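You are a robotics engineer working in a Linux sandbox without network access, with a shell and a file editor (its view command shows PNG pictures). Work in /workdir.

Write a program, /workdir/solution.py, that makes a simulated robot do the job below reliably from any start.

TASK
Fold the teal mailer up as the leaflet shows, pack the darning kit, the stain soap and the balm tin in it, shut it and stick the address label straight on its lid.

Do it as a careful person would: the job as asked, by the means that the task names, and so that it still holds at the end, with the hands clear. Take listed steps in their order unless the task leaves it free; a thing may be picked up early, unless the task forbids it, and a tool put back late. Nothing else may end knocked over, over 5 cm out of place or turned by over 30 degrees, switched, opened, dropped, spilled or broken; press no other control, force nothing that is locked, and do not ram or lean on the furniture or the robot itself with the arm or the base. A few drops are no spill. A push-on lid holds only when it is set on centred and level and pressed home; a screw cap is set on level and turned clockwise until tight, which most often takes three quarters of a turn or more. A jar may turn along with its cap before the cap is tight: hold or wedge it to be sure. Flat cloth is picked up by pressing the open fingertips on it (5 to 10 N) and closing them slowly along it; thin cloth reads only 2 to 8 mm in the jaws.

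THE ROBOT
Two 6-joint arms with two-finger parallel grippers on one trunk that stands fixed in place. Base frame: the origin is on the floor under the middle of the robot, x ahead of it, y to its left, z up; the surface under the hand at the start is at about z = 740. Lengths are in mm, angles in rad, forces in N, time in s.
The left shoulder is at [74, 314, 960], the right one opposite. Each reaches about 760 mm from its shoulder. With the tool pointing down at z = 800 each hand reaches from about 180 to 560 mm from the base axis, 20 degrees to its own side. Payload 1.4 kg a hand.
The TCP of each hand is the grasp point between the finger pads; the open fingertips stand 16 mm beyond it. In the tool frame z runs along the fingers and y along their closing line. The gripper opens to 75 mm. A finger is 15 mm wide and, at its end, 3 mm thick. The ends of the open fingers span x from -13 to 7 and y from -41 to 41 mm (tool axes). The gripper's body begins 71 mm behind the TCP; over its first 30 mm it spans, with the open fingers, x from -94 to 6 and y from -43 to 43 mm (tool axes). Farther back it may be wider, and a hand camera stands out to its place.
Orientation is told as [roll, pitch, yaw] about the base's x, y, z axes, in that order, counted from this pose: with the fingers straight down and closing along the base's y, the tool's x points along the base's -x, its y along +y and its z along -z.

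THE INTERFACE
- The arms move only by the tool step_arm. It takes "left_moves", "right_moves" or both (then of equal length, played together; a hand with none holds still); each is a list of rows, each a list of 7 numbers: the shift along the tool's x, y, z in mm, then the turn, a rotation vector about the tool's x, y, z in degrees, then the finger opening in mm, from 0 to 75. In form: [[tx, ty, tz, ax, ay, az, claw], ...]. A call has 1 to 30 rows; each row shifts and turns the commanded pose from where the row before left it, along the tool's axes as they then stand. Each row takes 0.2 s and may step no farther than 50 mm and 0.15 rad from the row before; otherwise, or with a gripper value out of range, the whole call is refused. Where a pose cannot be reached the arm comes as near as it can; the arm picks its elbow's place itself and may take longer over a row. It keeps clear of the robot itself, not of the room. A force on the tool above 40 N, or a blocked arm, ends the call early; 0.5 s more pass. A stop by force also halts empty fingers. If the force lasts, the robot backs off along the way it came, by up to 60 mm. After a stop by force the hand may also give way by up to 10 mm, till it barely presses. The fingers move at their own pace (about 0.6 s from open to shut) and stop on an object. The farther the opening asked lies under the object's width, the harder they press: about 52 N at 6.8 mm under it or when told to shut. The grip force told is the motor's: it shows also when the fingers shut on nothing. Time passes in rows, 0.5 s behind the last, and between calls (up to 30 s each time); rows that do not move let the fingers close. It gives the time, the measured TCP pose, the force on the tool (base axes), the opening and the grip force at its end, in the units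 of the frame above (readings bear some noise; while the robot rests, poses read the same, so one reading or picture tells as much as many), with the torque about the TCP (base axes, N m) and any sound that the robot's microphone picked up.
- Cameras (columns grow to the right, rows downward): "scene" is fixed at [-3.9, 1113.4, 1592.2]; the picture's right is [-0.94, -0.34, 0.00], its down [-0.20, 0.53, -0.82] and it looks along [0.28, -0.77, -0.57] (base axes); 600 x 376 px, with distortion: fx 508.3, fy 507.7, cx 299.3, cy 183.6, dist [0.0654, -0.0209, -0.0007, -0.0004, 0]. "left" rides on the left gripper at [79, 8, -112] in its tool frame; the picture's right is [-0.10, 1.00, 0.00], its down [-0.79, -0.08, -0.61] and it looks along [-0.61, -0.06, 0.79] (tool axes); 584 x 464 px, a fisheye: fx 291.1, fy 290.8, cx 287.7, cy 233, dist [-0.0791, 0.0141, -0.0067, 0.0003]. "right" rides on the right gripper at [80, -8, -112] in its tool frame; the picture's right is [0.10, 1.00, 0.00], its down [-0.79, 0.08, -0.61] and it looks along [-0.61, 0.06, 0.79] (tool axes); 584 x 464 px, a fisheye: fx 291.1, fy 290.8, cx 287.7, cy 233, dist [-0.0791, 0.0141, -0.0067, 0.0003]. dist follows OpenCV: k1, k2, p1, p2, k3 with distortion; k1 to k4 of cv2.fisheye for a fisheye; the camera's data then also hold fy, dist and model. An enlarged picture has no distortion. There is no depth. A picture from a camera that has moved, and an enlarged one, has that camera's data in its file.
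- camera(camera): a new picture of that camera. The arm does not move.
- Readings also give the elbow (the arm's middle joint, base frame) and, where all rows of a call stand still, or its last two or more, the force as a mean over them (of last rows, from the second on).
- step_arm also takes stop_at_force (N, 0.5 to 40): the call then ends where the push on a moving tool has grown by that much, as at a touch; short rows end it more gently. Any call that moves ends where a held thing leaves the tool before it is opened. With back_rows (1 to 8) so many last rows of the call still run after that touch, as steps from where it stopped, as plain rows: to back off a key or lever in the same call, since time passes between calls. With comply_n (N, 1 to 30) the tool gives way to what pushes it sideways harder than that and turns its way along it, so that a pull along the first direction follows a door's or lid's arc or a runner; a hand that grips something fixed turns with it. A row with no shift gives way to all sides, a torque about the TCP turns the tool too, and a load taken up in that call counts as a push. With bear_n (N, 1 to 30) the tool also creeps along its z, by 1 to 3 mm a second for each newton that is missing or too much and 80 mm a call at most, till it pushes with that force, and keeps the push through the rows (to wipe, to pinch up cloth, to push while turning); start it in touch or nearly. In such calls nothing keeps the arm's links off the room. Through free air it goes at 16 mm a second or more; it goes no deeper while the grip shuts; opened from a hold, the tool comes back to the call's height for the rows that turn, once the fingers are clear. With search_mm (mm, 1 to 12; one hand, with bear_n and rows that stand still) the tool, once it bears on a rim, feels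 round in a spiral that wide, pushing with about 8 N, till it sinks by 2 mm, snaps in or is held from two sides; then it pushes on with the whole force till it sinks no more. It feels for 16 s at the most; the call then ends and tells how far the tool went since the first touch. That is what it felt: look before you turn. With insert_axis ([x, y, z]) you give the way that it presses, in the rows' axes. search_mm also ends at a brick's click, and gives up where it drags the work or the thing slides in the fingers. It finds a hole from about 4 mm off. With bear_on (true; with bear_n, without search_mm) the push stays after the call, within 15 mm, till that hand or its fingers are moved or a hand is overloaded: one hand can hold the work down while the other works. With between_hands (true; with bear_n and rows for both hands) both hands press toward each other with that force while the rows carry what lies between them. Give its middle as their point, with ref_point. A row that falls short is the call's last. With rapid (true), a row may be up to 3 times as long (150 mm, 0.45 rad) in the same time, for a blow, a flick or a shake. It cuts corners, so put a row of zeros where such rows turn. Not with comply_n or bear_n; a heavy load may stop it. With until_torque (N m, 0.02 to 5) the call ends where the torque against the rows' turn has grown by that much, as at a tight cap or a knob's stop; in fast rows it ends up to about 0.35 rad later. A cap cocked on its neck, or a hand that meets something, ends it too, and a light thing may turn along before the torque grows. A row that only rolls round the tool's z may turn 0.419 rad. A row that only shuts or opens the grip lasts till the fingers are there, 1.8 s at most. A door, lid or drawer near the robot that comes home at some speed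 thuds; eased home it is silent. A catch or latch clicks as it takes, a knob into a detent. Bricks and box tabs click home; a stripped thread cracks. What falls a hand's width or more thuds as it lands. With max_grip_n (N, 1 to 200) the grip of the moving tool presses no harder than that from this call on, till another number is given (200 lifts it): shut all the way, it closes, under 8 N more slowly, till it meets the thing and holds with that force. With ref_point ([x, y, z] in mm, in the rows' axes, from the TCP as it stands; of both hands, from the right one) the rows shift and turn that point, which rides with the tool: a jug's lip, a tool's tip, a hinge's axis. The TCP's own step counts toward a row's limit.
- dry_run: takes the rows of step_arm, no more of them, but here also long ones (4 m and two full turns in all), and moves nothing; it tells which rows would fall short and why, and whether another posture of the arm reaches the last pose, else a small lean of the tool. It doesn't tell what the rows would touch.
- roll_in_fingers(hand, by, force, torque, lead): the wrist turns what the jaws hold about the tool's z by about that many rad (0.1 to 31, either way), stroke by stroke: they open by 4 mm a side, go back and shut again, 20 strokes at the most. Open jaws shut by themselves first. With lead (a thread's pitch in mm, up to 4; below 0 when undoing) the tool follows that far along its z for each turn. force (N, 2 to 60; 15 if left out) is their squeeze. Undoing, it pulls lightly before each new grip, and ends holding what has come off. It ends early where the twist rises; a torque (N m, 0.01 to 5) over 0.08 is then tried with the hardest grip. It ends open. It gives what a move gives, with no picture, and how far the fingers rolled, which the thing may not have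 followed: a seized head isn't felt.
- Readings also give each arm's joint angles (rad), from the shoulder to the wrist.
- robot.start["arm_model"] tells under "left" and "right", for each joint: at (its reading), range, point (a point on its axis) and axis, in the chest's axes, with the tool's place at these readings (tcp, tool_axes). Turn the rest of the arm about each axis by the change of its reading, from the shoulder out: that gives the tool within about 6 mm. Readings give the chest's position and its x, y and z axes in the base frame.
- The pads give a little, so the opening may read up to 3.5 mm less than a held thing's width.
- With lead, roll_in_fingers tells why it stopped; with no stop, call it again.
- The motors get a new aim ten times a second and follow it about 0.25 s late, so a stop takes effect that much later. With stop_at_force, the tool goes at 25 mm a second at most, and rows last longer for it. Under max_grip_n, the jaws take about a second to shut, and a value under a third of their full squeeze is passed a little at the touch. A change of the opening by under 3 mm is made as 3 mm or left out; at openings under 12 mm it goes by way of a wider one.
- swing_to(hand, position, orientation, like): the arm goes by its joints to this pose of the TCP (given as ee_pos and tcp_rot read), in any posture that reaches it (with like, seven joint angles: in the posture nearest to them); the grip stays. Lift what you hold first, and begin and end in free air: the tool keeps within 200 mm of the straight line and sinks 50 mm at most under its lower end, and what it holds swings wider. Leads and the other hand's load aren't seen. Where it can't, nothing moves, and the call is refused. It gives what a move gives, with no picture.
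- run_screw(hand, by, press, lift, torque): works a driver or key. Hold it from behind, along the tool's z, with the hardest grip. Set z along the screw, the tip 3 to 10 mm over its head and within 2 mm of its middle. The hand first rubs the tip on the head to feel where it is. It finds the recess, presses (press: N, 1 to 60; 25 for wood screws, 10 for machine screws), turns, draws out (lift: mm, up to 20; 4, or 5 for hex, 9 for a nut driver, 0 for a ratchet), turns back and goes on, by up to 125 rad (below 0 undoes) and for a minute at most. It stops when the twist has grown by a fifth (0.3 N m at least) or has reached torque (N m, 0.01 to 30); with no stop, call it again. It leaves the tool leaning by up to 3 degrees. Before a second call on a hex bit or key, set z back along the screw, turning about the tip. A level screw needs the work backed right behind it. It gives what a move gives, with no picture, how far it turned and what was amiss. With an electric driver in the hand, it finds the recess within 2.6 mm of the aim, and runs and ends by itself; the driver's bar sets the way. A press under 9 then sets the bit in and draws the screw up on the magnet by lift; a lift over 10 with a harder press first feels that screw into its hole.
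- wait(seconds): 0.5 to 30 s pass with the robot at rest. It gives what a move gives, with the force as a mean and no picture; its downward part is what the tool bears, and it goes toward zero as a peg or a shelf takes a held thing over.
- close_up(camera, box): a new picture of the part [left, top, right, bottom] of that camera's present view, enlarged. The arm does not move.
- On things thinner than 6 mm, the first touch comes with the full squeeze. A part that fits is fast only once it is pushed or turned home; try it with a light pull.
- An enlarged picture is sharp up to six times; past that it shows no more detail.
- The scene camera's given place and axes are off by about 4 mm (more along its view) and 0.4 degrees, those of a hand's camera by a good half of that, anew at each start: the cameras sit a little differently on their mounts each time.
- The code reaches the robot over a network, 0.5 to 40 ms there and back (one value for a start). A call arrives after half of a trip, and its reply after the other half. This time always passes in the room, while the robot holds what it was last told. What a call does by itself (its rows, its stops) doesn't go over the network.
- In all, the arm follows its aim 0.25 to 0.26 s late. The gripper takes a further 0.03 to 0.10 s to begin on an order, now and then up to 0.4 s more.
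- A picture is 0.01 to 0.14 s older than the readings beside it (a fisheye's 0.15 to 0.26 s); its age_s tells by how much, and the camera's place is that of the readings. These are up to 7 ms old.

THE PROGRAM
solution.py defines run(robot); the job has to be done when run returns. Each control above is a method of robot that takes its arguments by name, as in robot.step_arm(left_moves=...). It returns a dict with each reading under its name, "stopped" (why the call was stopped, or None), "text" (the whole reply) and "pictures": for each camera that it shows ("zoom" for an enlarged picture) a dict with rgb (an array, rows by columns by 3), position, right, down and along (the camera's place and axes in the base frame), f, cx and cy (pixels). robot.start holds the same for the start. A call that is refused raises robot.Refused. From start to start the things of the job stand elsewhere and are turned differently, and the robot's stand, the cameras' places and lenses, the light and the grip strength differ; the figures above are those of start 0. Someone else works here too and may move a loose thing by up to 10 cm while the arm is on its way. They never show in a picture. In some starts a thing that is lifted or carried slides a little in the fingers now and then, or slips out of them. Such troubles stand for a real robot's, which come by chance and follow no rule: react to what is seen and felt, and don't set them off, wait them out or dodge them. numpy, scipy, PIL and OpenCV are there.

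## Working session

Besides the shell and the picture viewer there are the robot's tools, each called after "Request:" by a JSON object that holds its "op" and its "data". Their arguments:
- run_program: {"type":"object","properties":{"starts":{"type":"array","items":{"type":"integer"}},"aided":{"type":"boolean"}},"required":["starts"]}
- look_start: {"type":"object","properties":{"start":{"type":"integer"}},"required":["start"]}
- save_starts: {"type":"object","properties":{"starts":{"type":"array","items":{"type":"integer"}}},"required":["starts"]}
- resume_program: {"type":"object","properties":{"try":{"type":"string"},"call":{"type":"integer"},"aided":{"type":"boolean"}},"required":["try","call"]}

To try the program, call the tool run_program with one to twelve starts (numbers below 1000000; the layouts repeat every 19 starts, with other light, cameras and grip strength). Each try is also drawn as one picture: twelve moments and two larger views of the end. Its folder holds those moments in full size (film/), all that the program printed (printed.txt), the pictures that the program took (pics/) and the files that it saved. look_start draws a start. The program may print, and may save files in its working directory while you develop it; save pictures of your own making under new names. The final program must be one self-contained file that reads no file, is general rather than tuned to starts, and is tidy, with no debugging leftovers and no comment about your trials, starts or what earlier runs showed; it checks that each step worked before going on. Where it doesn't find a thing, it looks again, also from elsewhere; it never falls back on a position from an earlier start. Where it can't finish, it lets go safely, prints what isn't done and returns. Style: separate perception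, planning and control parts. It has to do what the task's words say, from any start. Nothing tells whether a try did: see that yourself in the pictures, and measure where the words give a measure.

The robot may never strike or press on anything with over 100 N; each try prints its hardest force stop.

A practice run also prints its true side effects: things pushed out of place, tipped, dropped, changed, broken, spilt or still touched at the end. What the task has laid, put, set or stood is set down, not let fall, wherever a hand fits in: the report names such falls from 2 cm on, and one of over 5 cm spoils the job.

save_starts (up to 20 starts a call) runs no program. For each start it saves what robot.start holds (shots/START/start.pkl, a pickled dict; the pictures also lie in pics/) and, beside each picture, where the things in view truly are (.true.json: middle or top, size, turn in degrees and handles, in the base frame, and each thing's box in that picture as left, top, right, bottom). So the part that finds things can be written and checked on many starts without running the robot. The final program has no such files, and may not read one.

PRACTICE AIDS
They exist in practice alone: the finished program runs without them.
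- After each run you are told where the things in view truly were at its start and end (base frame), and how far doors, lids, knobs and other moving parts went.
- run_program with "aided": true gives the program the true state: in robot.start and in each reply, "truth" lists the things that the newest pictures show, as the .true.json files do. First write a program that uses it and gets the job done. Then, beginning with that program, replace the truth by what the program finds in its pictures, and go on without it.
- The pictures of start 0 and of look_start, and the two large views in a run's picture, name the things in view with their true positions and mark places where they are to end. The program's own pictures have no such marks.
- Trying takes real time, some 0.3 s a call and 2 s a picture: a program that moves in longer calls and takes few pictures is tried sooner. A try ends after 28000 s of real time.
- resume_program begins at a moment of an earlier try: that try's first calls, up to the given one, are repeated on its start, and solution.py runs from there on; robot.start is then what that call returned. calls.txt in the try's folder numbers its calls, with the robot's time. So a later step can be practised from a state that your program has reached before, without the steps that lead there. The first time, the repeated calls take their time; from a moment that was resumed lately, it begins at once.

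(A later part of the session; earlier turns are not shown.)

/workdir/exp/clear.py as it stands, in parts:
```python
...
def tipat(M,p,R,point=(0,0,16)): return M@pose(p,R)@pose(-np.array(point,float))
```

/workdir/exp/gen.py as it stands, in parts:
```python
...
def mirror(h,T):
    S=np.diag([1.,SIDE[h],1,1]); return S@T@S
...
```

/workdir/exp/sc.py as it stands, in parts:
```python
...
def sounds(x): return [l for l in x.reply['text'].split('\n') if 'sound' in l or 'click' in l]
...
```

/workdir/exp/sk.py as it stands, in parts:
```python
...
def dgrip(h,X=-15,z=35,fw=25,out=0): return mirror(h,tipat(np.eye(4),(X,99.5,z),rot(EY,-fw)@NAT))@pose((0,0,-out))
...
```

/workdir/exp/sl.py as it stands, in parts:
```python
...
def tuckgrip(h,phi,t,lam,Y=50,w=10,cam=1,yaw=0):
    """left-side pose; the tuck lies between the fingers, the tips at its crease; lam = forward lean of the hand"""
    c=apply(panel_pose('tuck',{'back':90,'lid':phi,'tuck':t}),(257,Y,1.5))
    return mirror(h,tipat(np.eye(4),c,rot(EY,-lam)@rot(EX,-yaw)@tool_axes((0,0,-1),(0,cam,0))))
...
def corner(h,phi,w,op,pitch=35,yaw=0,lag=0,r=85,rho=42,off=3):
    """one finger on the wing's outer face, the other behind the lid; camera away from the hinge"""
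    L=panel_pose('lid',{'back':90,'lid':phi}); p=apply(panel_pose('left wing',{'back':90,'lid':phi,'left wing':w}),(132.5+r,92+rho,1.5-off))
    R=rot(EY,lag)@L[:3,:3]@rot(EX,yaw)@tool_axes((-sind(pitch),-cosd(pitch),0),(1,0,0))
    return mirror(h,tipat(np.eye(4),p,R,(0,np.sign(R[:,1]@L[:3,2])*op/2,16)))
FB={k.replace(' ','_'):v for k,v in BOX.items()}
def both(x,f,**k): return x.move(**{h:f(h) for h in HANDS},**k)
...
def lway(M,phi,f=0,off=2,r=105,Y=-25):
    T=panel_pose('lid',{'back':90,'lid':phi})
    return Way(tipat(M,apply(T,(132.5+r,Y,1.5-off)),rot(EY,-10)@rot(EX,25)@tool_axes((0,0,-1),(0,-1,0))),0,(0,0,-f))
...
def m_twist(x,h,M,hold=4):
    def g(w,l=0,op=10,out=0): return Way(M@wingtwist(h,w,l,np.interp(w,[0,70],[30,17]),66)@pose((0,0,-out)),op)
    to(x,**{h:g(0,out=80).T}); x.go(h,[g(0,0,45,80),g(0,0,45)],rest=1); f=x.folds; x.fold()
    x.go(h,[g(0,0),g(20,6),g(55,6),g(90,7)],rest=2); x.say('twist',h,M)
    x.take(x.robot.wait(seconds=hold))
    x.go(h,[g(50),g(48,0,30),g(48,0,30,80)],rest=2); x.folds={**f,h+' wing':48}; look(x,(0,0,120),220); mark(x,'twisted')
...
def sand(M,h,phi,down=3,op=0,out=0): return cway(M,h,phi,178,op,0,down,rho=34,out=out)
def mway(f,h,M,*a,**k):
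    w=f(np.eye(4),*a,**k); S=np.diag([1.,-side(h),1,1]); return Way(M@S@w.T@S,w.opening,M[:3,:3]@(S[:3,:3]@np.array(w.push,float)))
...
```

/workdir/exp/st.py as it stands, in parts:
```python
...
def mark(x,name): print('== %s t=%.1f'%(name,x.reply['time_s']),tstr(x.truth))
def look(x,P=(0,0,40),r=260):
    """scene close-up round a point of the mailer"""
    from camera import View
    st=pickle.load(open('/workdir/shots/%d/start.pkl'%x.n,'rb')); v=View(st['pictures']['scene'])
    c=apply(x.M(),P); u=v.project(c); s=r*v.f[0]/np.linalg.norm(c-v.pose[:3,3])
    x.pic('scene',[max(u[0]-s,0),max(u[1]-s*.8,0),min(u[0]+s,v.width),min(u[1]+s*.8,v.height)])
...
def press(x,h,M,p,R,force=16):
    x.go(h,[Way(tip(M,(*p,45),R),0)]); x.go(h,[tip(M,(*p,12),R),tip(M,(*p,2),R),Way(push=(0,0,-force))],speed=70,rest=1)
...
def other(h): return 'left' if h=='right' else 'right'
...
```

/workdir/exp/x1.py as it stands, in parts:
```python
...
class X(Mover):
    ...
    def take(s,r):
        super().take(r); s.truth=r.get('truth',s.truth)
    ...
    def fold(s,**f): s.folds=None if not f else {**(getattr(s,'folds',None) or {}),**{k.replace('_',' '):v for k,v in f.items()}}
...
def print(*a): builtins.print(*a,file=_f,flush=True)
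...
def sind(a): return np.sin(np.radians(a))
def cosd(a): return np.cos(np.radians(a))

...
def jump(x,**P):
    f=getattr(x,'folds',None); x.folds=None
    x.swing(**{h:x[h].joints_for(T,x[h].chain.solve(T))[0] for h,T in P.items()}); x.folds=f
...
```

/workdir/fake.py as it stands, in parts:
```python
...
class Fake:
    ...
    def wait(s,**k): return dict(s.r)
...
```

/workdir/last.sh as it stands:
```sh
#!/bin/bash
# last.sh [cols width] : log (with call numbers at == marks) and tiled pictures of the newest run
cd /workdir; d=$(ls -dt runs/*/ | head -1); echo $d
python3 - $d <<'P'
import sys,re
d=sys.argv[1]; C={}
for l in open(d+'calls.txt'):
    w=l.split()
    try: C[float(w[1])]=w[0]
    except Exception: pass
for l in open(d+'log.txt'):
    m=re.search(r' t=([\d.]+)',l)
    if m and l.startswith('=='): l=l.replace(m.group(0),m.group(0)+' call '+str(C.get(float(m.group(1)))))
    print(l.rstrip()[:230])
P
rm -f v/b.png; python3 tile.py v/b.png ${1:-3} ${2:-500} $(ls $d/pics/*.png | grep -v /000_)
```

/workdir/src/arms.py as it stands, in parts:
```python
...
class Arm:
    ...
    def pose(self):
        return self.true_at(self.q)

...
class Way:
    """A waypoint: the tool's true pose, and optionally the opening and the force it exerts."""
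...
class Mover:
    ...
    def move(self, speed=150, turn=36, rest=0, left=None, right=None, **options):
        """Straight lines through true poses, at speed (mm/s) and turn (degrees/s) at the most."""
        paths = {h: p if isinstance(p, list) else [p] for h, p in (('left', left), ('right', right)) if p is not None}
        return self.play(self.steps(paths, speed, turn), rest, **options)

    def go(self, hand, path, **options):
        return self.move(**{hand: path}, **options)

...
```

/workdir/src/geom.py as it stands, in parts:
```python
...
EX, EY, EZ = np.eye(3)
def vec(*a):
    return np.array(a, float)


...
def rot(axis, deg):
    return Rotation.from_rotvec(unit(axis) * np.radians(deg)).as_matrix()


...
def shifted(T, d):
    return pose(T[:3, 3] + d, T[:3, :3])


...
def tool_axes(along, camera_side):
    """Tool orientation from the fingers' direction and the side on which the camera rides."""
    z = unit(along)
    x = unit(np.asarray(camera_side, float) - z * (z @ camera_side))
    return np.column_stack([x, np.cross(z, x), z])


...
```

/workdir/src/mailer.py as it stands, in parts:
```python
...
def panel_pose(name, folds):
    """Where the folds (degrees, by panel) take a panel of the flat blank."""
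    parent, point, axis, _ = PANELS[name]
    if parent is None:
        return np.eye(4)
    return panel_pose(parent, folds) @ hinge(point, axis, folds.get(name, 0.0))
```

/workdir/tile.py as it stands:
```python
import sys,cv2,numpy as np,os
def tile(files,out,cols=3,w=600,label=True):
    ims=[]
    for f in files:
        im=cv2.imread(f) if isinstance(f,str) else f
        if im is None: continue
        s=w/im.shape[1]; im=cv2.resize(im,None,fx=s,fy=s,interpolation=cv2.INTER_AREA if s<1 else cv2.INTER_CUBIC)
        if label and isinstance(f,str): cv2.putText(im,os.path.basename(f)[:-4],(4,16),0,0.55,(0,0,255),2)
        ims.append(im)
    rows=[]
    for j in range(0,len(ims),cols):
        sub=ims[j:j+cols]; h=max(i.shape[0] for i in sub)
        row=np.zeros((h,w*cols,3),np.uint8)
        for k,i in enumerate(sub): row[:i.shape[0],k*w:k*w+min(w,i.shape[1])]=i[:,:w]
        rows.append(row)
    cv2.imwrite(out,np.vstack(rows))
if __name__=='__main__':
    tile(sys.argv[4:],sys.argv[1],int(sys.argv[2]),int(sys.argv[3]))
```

```bash
cd /workdir; ./last.sh 4 400 | sed -E 's/ (lbe|lfe|rbe|rfe|li|lo|lt|ri|ro|rt|F)=[-0-9.]+//g' | cut -c1-200
```

```text
runs/073_start9/
== placed t=374.0 call 170 [404.0, 5.0, 741.0] 0 t0 B=89 L=0.6 lw=12 rw=-1.4
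twist tip [ 53.8 -94.2 140. ] err [-0.3 -2.2  3.8] F [-0.3 -2.3  1.2] w9.2 | [404.0, 5.0, 742.0] 0 t0 L=1.8 rw=87.5
== twisted t=391.1 call 177 [404.0, 5.0, 741.0] 0 t0 B=90 lw=12 rw=49.3
corner tip [ 43.6 -88.4 152.4] err [-5.3  6.4 -8. ] F [ 2.4 -2.7 -0.5] w58.3 | [404.0, 5.0, 741.0] 0 t0 L=0.7 T=41.4 rw=96.2
holder tip [-26.   98.3  32.5] err [-1.8  3.6 -2.4] F [-0.3  5.5 19.4] w8.6 | [404.0, 5.0, 741.0] 0 t0 L=0.7 T=41.4 rw=96.2
corner tip [ 43.1 -63.7 147.2] err [ -4.4   4.9 -13.3] F [ 0.5 -2.2 -0.2] w42.0 | [404.0, 5.0, 741.0] 0 t0 L=1.3 T=41.4 rw=127.6
holder tip [-26.1  98.   32.4] err [-1.9  3.3 -2.5] F [ 0.1  7.5 18.1] w8.6 | [404.0, 5.0, 741.0] 0 t0 L=1.3 T=41.4 rw=127.6
sandwich tip [ 56.6 -63.9 148.3] err [  1.3  -5.3 -13.5] F [-0.7 -1.8  0.1] w6.1 | [402.0, 4.0, 742.0] -1 t0 L=1.1 T=41.4 rw=172
== cornered t=403.7 call 183 [402.0, 4.0, 742.0] -1 t0 L=1.1 T=41.4 rw=172
== R holds t=407.9 call 185 [398.0, 10.0, 742.0] -2 t0 B=90.2 L=-0.6 T=41.4 lw=12 rw=172
twist tip [ 55.7  93.7 137.6] err [1.7 1.8 1.4] F [-0.6  2.5  0.7] w9.2 | [398.0, 11.0, 742.0] -3 t0 L=-0.8 T=41.4 lw=88.1 rw=172
== twisted t=425.9 call 191 [398.0, 11.0, 742.0] -3 t0 B=90.2 L=-0.8 T=41.4 lw=49.6 rw=172
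corner tip [ 42.7  89.1 148.3] err [ -6.2  -5.8 -12.1] F [ 2.3  2.7 -0.8] w61.0 | [393.0, 16.0, 742.0] -2 t0 L=-1.1 T=41.4 lw=99.9 rw=172
holder tip [ 59.  -57.5 148. ] err [ -5.2   3.7 -13.9] F [-0.5 -2.1 -0. ] w5.9 | [393.0, 16.0, 742.0] -2 t0 L=-1.1 T=41.4 lw=99.9 rw=172
corner tip [ 39.2  60.5 143.9] err [ -8.   -8.1 -16.7] F [ 2.7  2.1 -0.9] w42.1 | [393.0, 19.0, 742.0] -2 t0 L=-1 T=41.4 lw=135.1 rw=172
holder tip [ 59.2 -54.2 148.4] err [ -4.9   7.1 -13.4] F [-0.1 -0.9  0.3] w5.9 | [393.0, 19.0, 742.0] -2 t0 L=-1 T=41.4 lw=135.1 rw=172
== cornered t=436.0 call 196 [393.0, 19.0, 742.0] -2 t0 L=-1 T=41.4 lw=135.1 rw=172
lower tip [  0.8  61.2 136.4] err [-5.4 -8.2 -5.3] F [ 2.3  1.3 -0.7] w42.1 | [376.0, 29.0, 742.0] -4 t1 L=18.7 T=41.4 lw=135.1 rw=172
      tip [ 12.1 -55.5 143.2] err [-1.5  2.7 -5.1] F [ 3.2 -0.7  1.6] w5.9 | [376.0, 29.0, 742.0] -4 t1 L=18.7 T=41.4 lw=135.1 rw=172
lower tip [-20.   60.7 115.8] err [-5.6 -7.1 -1.4] F [ 2.3  1.7 -0.7] w42.1 | [373.0, 28.0, 745.0] -3 t2 L=40 T=41.4 lw=137 rw=172
      tip [-11.9 -52.5 130.8] err [-1.8  5.4  3.9] F [ 2.1 -1.   1.8] w6.0 | [373.0, 28.0, 745.0] -3 t2 L=40 T=41.4 lw=137 rw=172
== lid down t=440.5 call 199 [373.0, 28.0, 745.0] -3 t2 L=40 T=41.4 lw=137 rw=172
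L off tip [-21.6 -33.2 151.3] err [-10.7  23.6  23.4] F [ 0.7 11.1  4.2] w6.4 | [370.0, 67.0, 764.0] 2 t13 L=27.9 T=41.4 lw=84 rw=172
   RESUME stopped in row 4 (left hand): the held thing left the tool; the commanded pose is now the measured one
tuck tip [-58.3  20.5 135.8] err [ 1.1 -4.2  7.7] F [-3.5 -0.3  5.7] w0.0 | [376.0, 25.0, 742.0] 0 t0 L=41.1 T=106.7 lw=87.8 rw=172
tuck tip [-35.8  22.5 123.4] err [ 7.6 -2.3  7.6] F [-3.3 -0.6  1.9] w0.0 | [377.0, 26.0, 741.0] -2 t0 L=40 T=142.3 lw=87.7 rw=172
lower tip [-37.7  25.5  93.3] err [13.9  0.5 12.8] F [-5.3  1.1  2.9] w0.0 | [383.0, 29.0, 741.0] -5 t0 L=55.1 T=141.4 lw=88.4 rw=172
== tuck in t=455.2 call 208 [383.0, 29.0, 741.0] -5 t0 L=55.1 T=141.4 lw=88.4 rw=172
on lid tip [-55.3  26.3 105.7] err [-21.5   1.2  -5.3] F [-3.6 -0.1  2.9] w0.0 | [390.0, 25.0, 743.0] -5 t1 L=58.7 T=109.2 lw=88.5 rw=172
R off tip [-45.7  30.6 101.7] err [-12.5   5.2  -9.2] F [-1.  -0.6 -0.2] w0.0 | [406.0, -79.0, 777.0] -41 t23 L=28.6 T=80.7 lw=84.9 rw=140.5
press tip [-51.6  34.8  78. ] err [-11.9   9.3 -11.9] F [0.2 0.2 1.3] w0.0 | [406.0, -79.0, 777.0] -41 t23 L=29.4 T=82.7 lw=85.4 rw=138.7
[]
press tip [-60.5  41.   52.1] err [-18.4  15.1 -19.4] F [1.4 0.2 1.3] w0.0 | [413.0, -79.0, 778.0] -39 t23 L=33.6 T=85.4 rw=127.4
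[]
press tip [-82.3  59.   30.7] err [-39.1  32.1 -40.4] F [ 0.1 -0.3  0.7] w0.0 | [407.0, -41.0, 741.0] -56 t0 L=28.9 T=79.8 rw=103.5
[]
== shut t=477.2 call 217 [407.0, -41.0, 741.0] -56 t0 L=28.9 T=79.8 lw=85 rw=103.5
```

View /workdir/v/b.png

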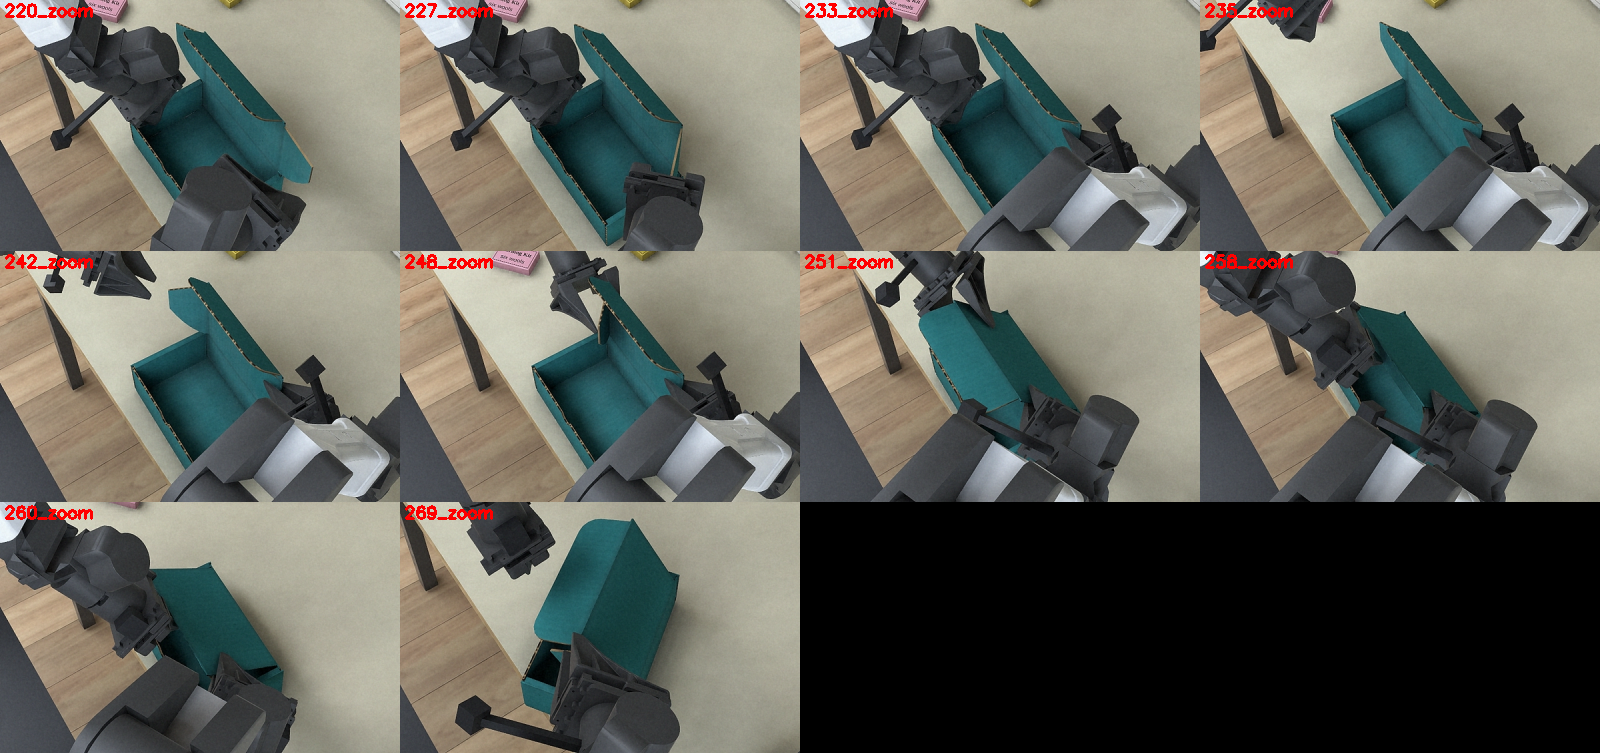

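```bash
cd /workdir
cat >> exp/sl.py <<'E'
def m_corner(x,h,M):
    o=other(h); base=x[o].push
    to(x,**{h:cway(M,h,3,45,50,off=15,out=45).T}); x.go(h,[cway(M,h,3,45,50,off=15,out=45),cway(M,h,3,48,50,off=10)],rest=1); x.fold()
    W=[cway(M,h,*p,rho=40) for p in ((3,65,58,1.5),(3,90,60,3),(3,110,56,4),(3,130,42,4))]
    x.move(**{h:W,o:[Way(push=base-w.push*(1,1,0)*.7) for w in W]},rest=2,speed=60); x.say('corner',h,M); x.say('holder',o,M)
    x.move(**{h:[cway(M,h,3,155,22,2,rho=36),cway(M,h,3,178,0,rho=34)],o:[Way(),Way(push=base)]},rest=3,speed=60); x.say('sandwich',h,M)
def cway(M,h,phi,w,op,f=0,down=0,off=3,out=0,rho=42):
    s=np.clip(phi/55,0,1); T=M@corner(h,phi,w,op,24+21*s,0-10*s,3,84,rho,off)@pose((0,0,-out))
    n=mirror(h,panel_pose('left wing',{'back':90,'lid':phi,'left wing':w}))[:3,2]
    return Way(T,op,M[:3,:3]@vec(0,n[1]*f,-down))
def m_lid(x,M,G):
    def s(h,M,phi,n,down):
        w=sand(M,h,phi,down); w.push=w.push+M[:3,:3]@vec(-cosd(phi),0,-sind(phi))*n; return w
    both(x,lambda h:[s(h,M,3,0,3)]+[s(h,G,p,1.8,4*cosd(p)) for p in (15,30,50,68)],rest=2,turn=20); x.say('low','left',G); x.say('   ','right',G); look(x,(0,0,80),220)
    x.take(x.robot.wait(seconds=10))
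    both(x,lambda h:[s(h,G,p,0,0) for p in (50,30)],rest=2,turn=20); x.say('up','left',G); look(x,(0,0,80),220); M=x.M(); phi=30 if FAKE else ang(x,'L'); phi=30 if np.isnan(phi) else phi
    both(x,lambda h:[cway(M,h,phi,*p,rho=r) for *p,r in ((155,24,0,36),(130,46,0,40),(100,62,0,40),(80,62,0,40))]+[cway(M,h,phi,80,62,out=60)],rest=2,speed=70); look(x,(0,0,80),220); mark(x,'released')
def n_shut(x):
    M=x.M(); h,o='left','right'; phi=32 if FAKE else ang(x,'L'); phi=32 if np.isnan(phi) else phi
    x.fold(lid=phi,tuck=42,left_wing=97,right_wing=97,**FB)
    def t(*a,**k): return mway(tway,h,M,*a,**{'Y':-5,'d':42,**k})
    def stop(X,z,f=0): return Way(tipat(M,(X,-5,z),rot(EX,35)@tool_axes((0,0,-1),(0,-1,0))),0,M[:3,:3]@vec(-f,0,0))
    to(x,left=shifted(t(phi,42).T,(0,30,50)),right=shifted(stop(85,120).T,(0,-60,0)))
    x.move(left=[t(phi,42,off=30),t(phi,42,off=8)],right=[stop(85,110),stop(80,45)]); x.go(o,stop(69,45),rest=1,speed=40); x.fold()
    for P in ([(38,50,1),(44,65,1.5),(48,85,2.5)],[(52,112,4)],[(62,113,4),(70,112,4)]):
        W=[t(*p) for p in P]; x.move(left=W,right=[Way(push=-w.push*(1,1,0)*.8) for w in W],rest=2,speed=50); x.say('tuck',h,M); look(x,(0,0,80),200)
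    x.move(left=t(70,104,1),right=Way(push=(0,0,0)),rest=2); x.say('eased',h,M)
    x.go(h,[t(70,90,0,35,15),shifted(t(70,90,0,35,15).T,(-20,80,40))],rest=2); x.say('off',h,M); mark(x,'tuck in')
    def l(*a,**k): return lway(M,*a,Y=-5,r=95,**k)
    x.go(o,[stop(80,45),stop(80,130),l(66,0,25),l(70,2)])
    for p in ((80,4),(90,8),(90,16)):
        x.go(o,l(*p),rest=2,speed=50); x.say('press',o,M); print(sounds(x))
    x.take(x.robot.wait(seconds=10))
    x.go(o,[l(90),l(90,0,60)],rest=3); look(x,(0,0,60),200); x.take(x.robot.wait(seconds=10)); mark(x,'shut')
E
cat > solution.py <<'E'
import sys; sys.path.insert(0,'/workdir/exp')
from sl import *
def run(robot):
    x=X(robot); h='right'; D=dgrip('left',-22,35,33)
    if FAKE:
        x.goal=G=pose((428,88,740),rot(EZ,-10)); jump(x,left=G@D,right=G@tuckgrip(h,0,50,52,30,30,1,30)@pose((0,0,-85)))
    x.go(h,shifted(x[h].aim,(-30,-220,0)))
    x.goal=G=pose((402,0,740),rot(EZ,0)); x.go('left',[Way(push=(0,0,-2)),G@D,Way(push=(0,0,-18))],speed=60,turn=20,rest=2); look(x,(0,0,120),220); mark(x,'placed')
    x.fold(tuck=47,**FB); m_twist(x,h,x.M(),1); m_corner(x,h,x.M()); M=x.M()
    x.go('left',[Way(push=(0,0,0)),Way(opening=40),M@dgrip('left',-30,100,33),shifted(M@dgrip('left',-30,110,33),(0,150,0))]); x.go(h,Way(push=(0,0,-4))); look(x,(0,0,120),220); mark(x,'R holds')
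    x.fold(tuck=47,right_wing=175,**FB); m_twist(x,'left',x.M(),1); m_corner(x,'left',x.M()); mark(x,'both'); m_lid(x,x.M(),G); n_shut(x)
E
python3 fake.py | sed -E "s/'left finger\/left [a-z ]*': [-0-9.]*,? ?//g"
```

```text
[('m_twist', 122)] {'right finger/lid': -1.0, 'right finger/right wing': -1.0}
[('m_twist', 122)] {'right finger/lid': -1.0, 'right finger/right wing': -1.0}
[('m_corner', 160)] {'right finger/lid': -1.0, 'right finger/right wing': -1.0}
[('m_corner', 160)] {'right finger/lid': -1.0, 'right finger/right wing': -1.0}
[('n_shut', 181)] {'right body/lid': 4.0}
[('n_shut', 181)] {'right finger/back': -5.0, 'right finger/lid': -1.0, 'right body/lid': -5.0}
FAIL TypeError("tway() got multiple values for argument 'd'") [('solution.py', 11), ('sl.py', 185), ('sl.py', 178), ('sl.py', 137)]
```

```bash
cd /workdir; sed -i "s/x.go(h,\[t(70,90,0,35,15),shifted(t(70,90,0,35,15).T,(-20,80,40))\]/x.go(h,[t(70,90,0,d=35,off=15),shifted(t(70,90,0,d=35,off=15).T,(-20,80,40))]/; s/tipat(M,(X,-5,z),rot(EX,35)@/tipat(M,(X,-5,z),rot(EY,10)@rot(EX,38)@/; s/stop(80,45)/stop(80,52)/g; s/stop(69,45)/stop(69,52)/" exp/sl.py; python3 fake.py | sed -E "s/'left finger\/left [a-z ]*': [-0-9.]*,? ?//g" | grep -v "m_"
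```

```text
[('n_shut', 181)] {'right finger/back': 0.0, 'right finger/lid': -0.0}
ok 48 calls 97 s
```

```bash
cd /workdir && cat solution.py && python3 fake.py 2>&1 | tail -5 && ls runs | tail -3
```

```text
import sys; sys.path.insert(0,'/workdir/exp')
from sl import *
def run(robot):
    x=X(robot); h='right'; D=dgrip('left',-22,35,33)
    if FAKE:
        x.goal=G=pose((428,88,740),rot(EZ,-10)); jump(x,left=G@D,right=G@tuckgrip(h,0,50,52,30,30,1,30)@pose((0,0,-85)))
    x.go(h,shifted(x[h].aim,(-30,-220,0)))
    x.goal=G=pose((402,0,740),rot(EZ,0)); x.go('left',[Way(push=(0,0,-2)),G@D,Way(push=(0,0,-18))],speed=60,turn=20,rest=2); look(x,(0,0,120),220); mark(x,'placed')
    x.fold(tuck=47,**FB); m_twist(x,h,x.M(),1); m_corner(x,h,x.M()); M=x.M()
    x.go('left',[Way(push=(0,0,0)),Way(opening=40),M@dgrip('left',-30,100,33),shifted(M@dgrip('left',-30,110,33),(0,150,0))]); x.go(h,Way(push=(0,0,-4))); look(x,(0,0,120),220); mark(x,'R holds')
    x.fold(tuck=47,right_wing=175,**FB); m_twist(x,'left',x.M(),1); m_corner(x,'left',x.M()); mark(x,'both'); m_lid(x,x.M(),G); n_shut(x)
[('m_twist', 122)] {'right finger/lid': -1.0, 'right finger/right wing': -1.0}
[('m_corner', 160)] {'right finger/lid': -1.0, 'right finger/right wing': -1.0}
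[('m_corner', 160)] {'right finger/lid': -1.0, 'right finger/right wing': -1.0}
[('n_shut', 181)] {'right finger/back': 0.0, 'right finger/lid': -0.0}
ok 48 calls 97 s
071_start9
072_start9
073_start9
```

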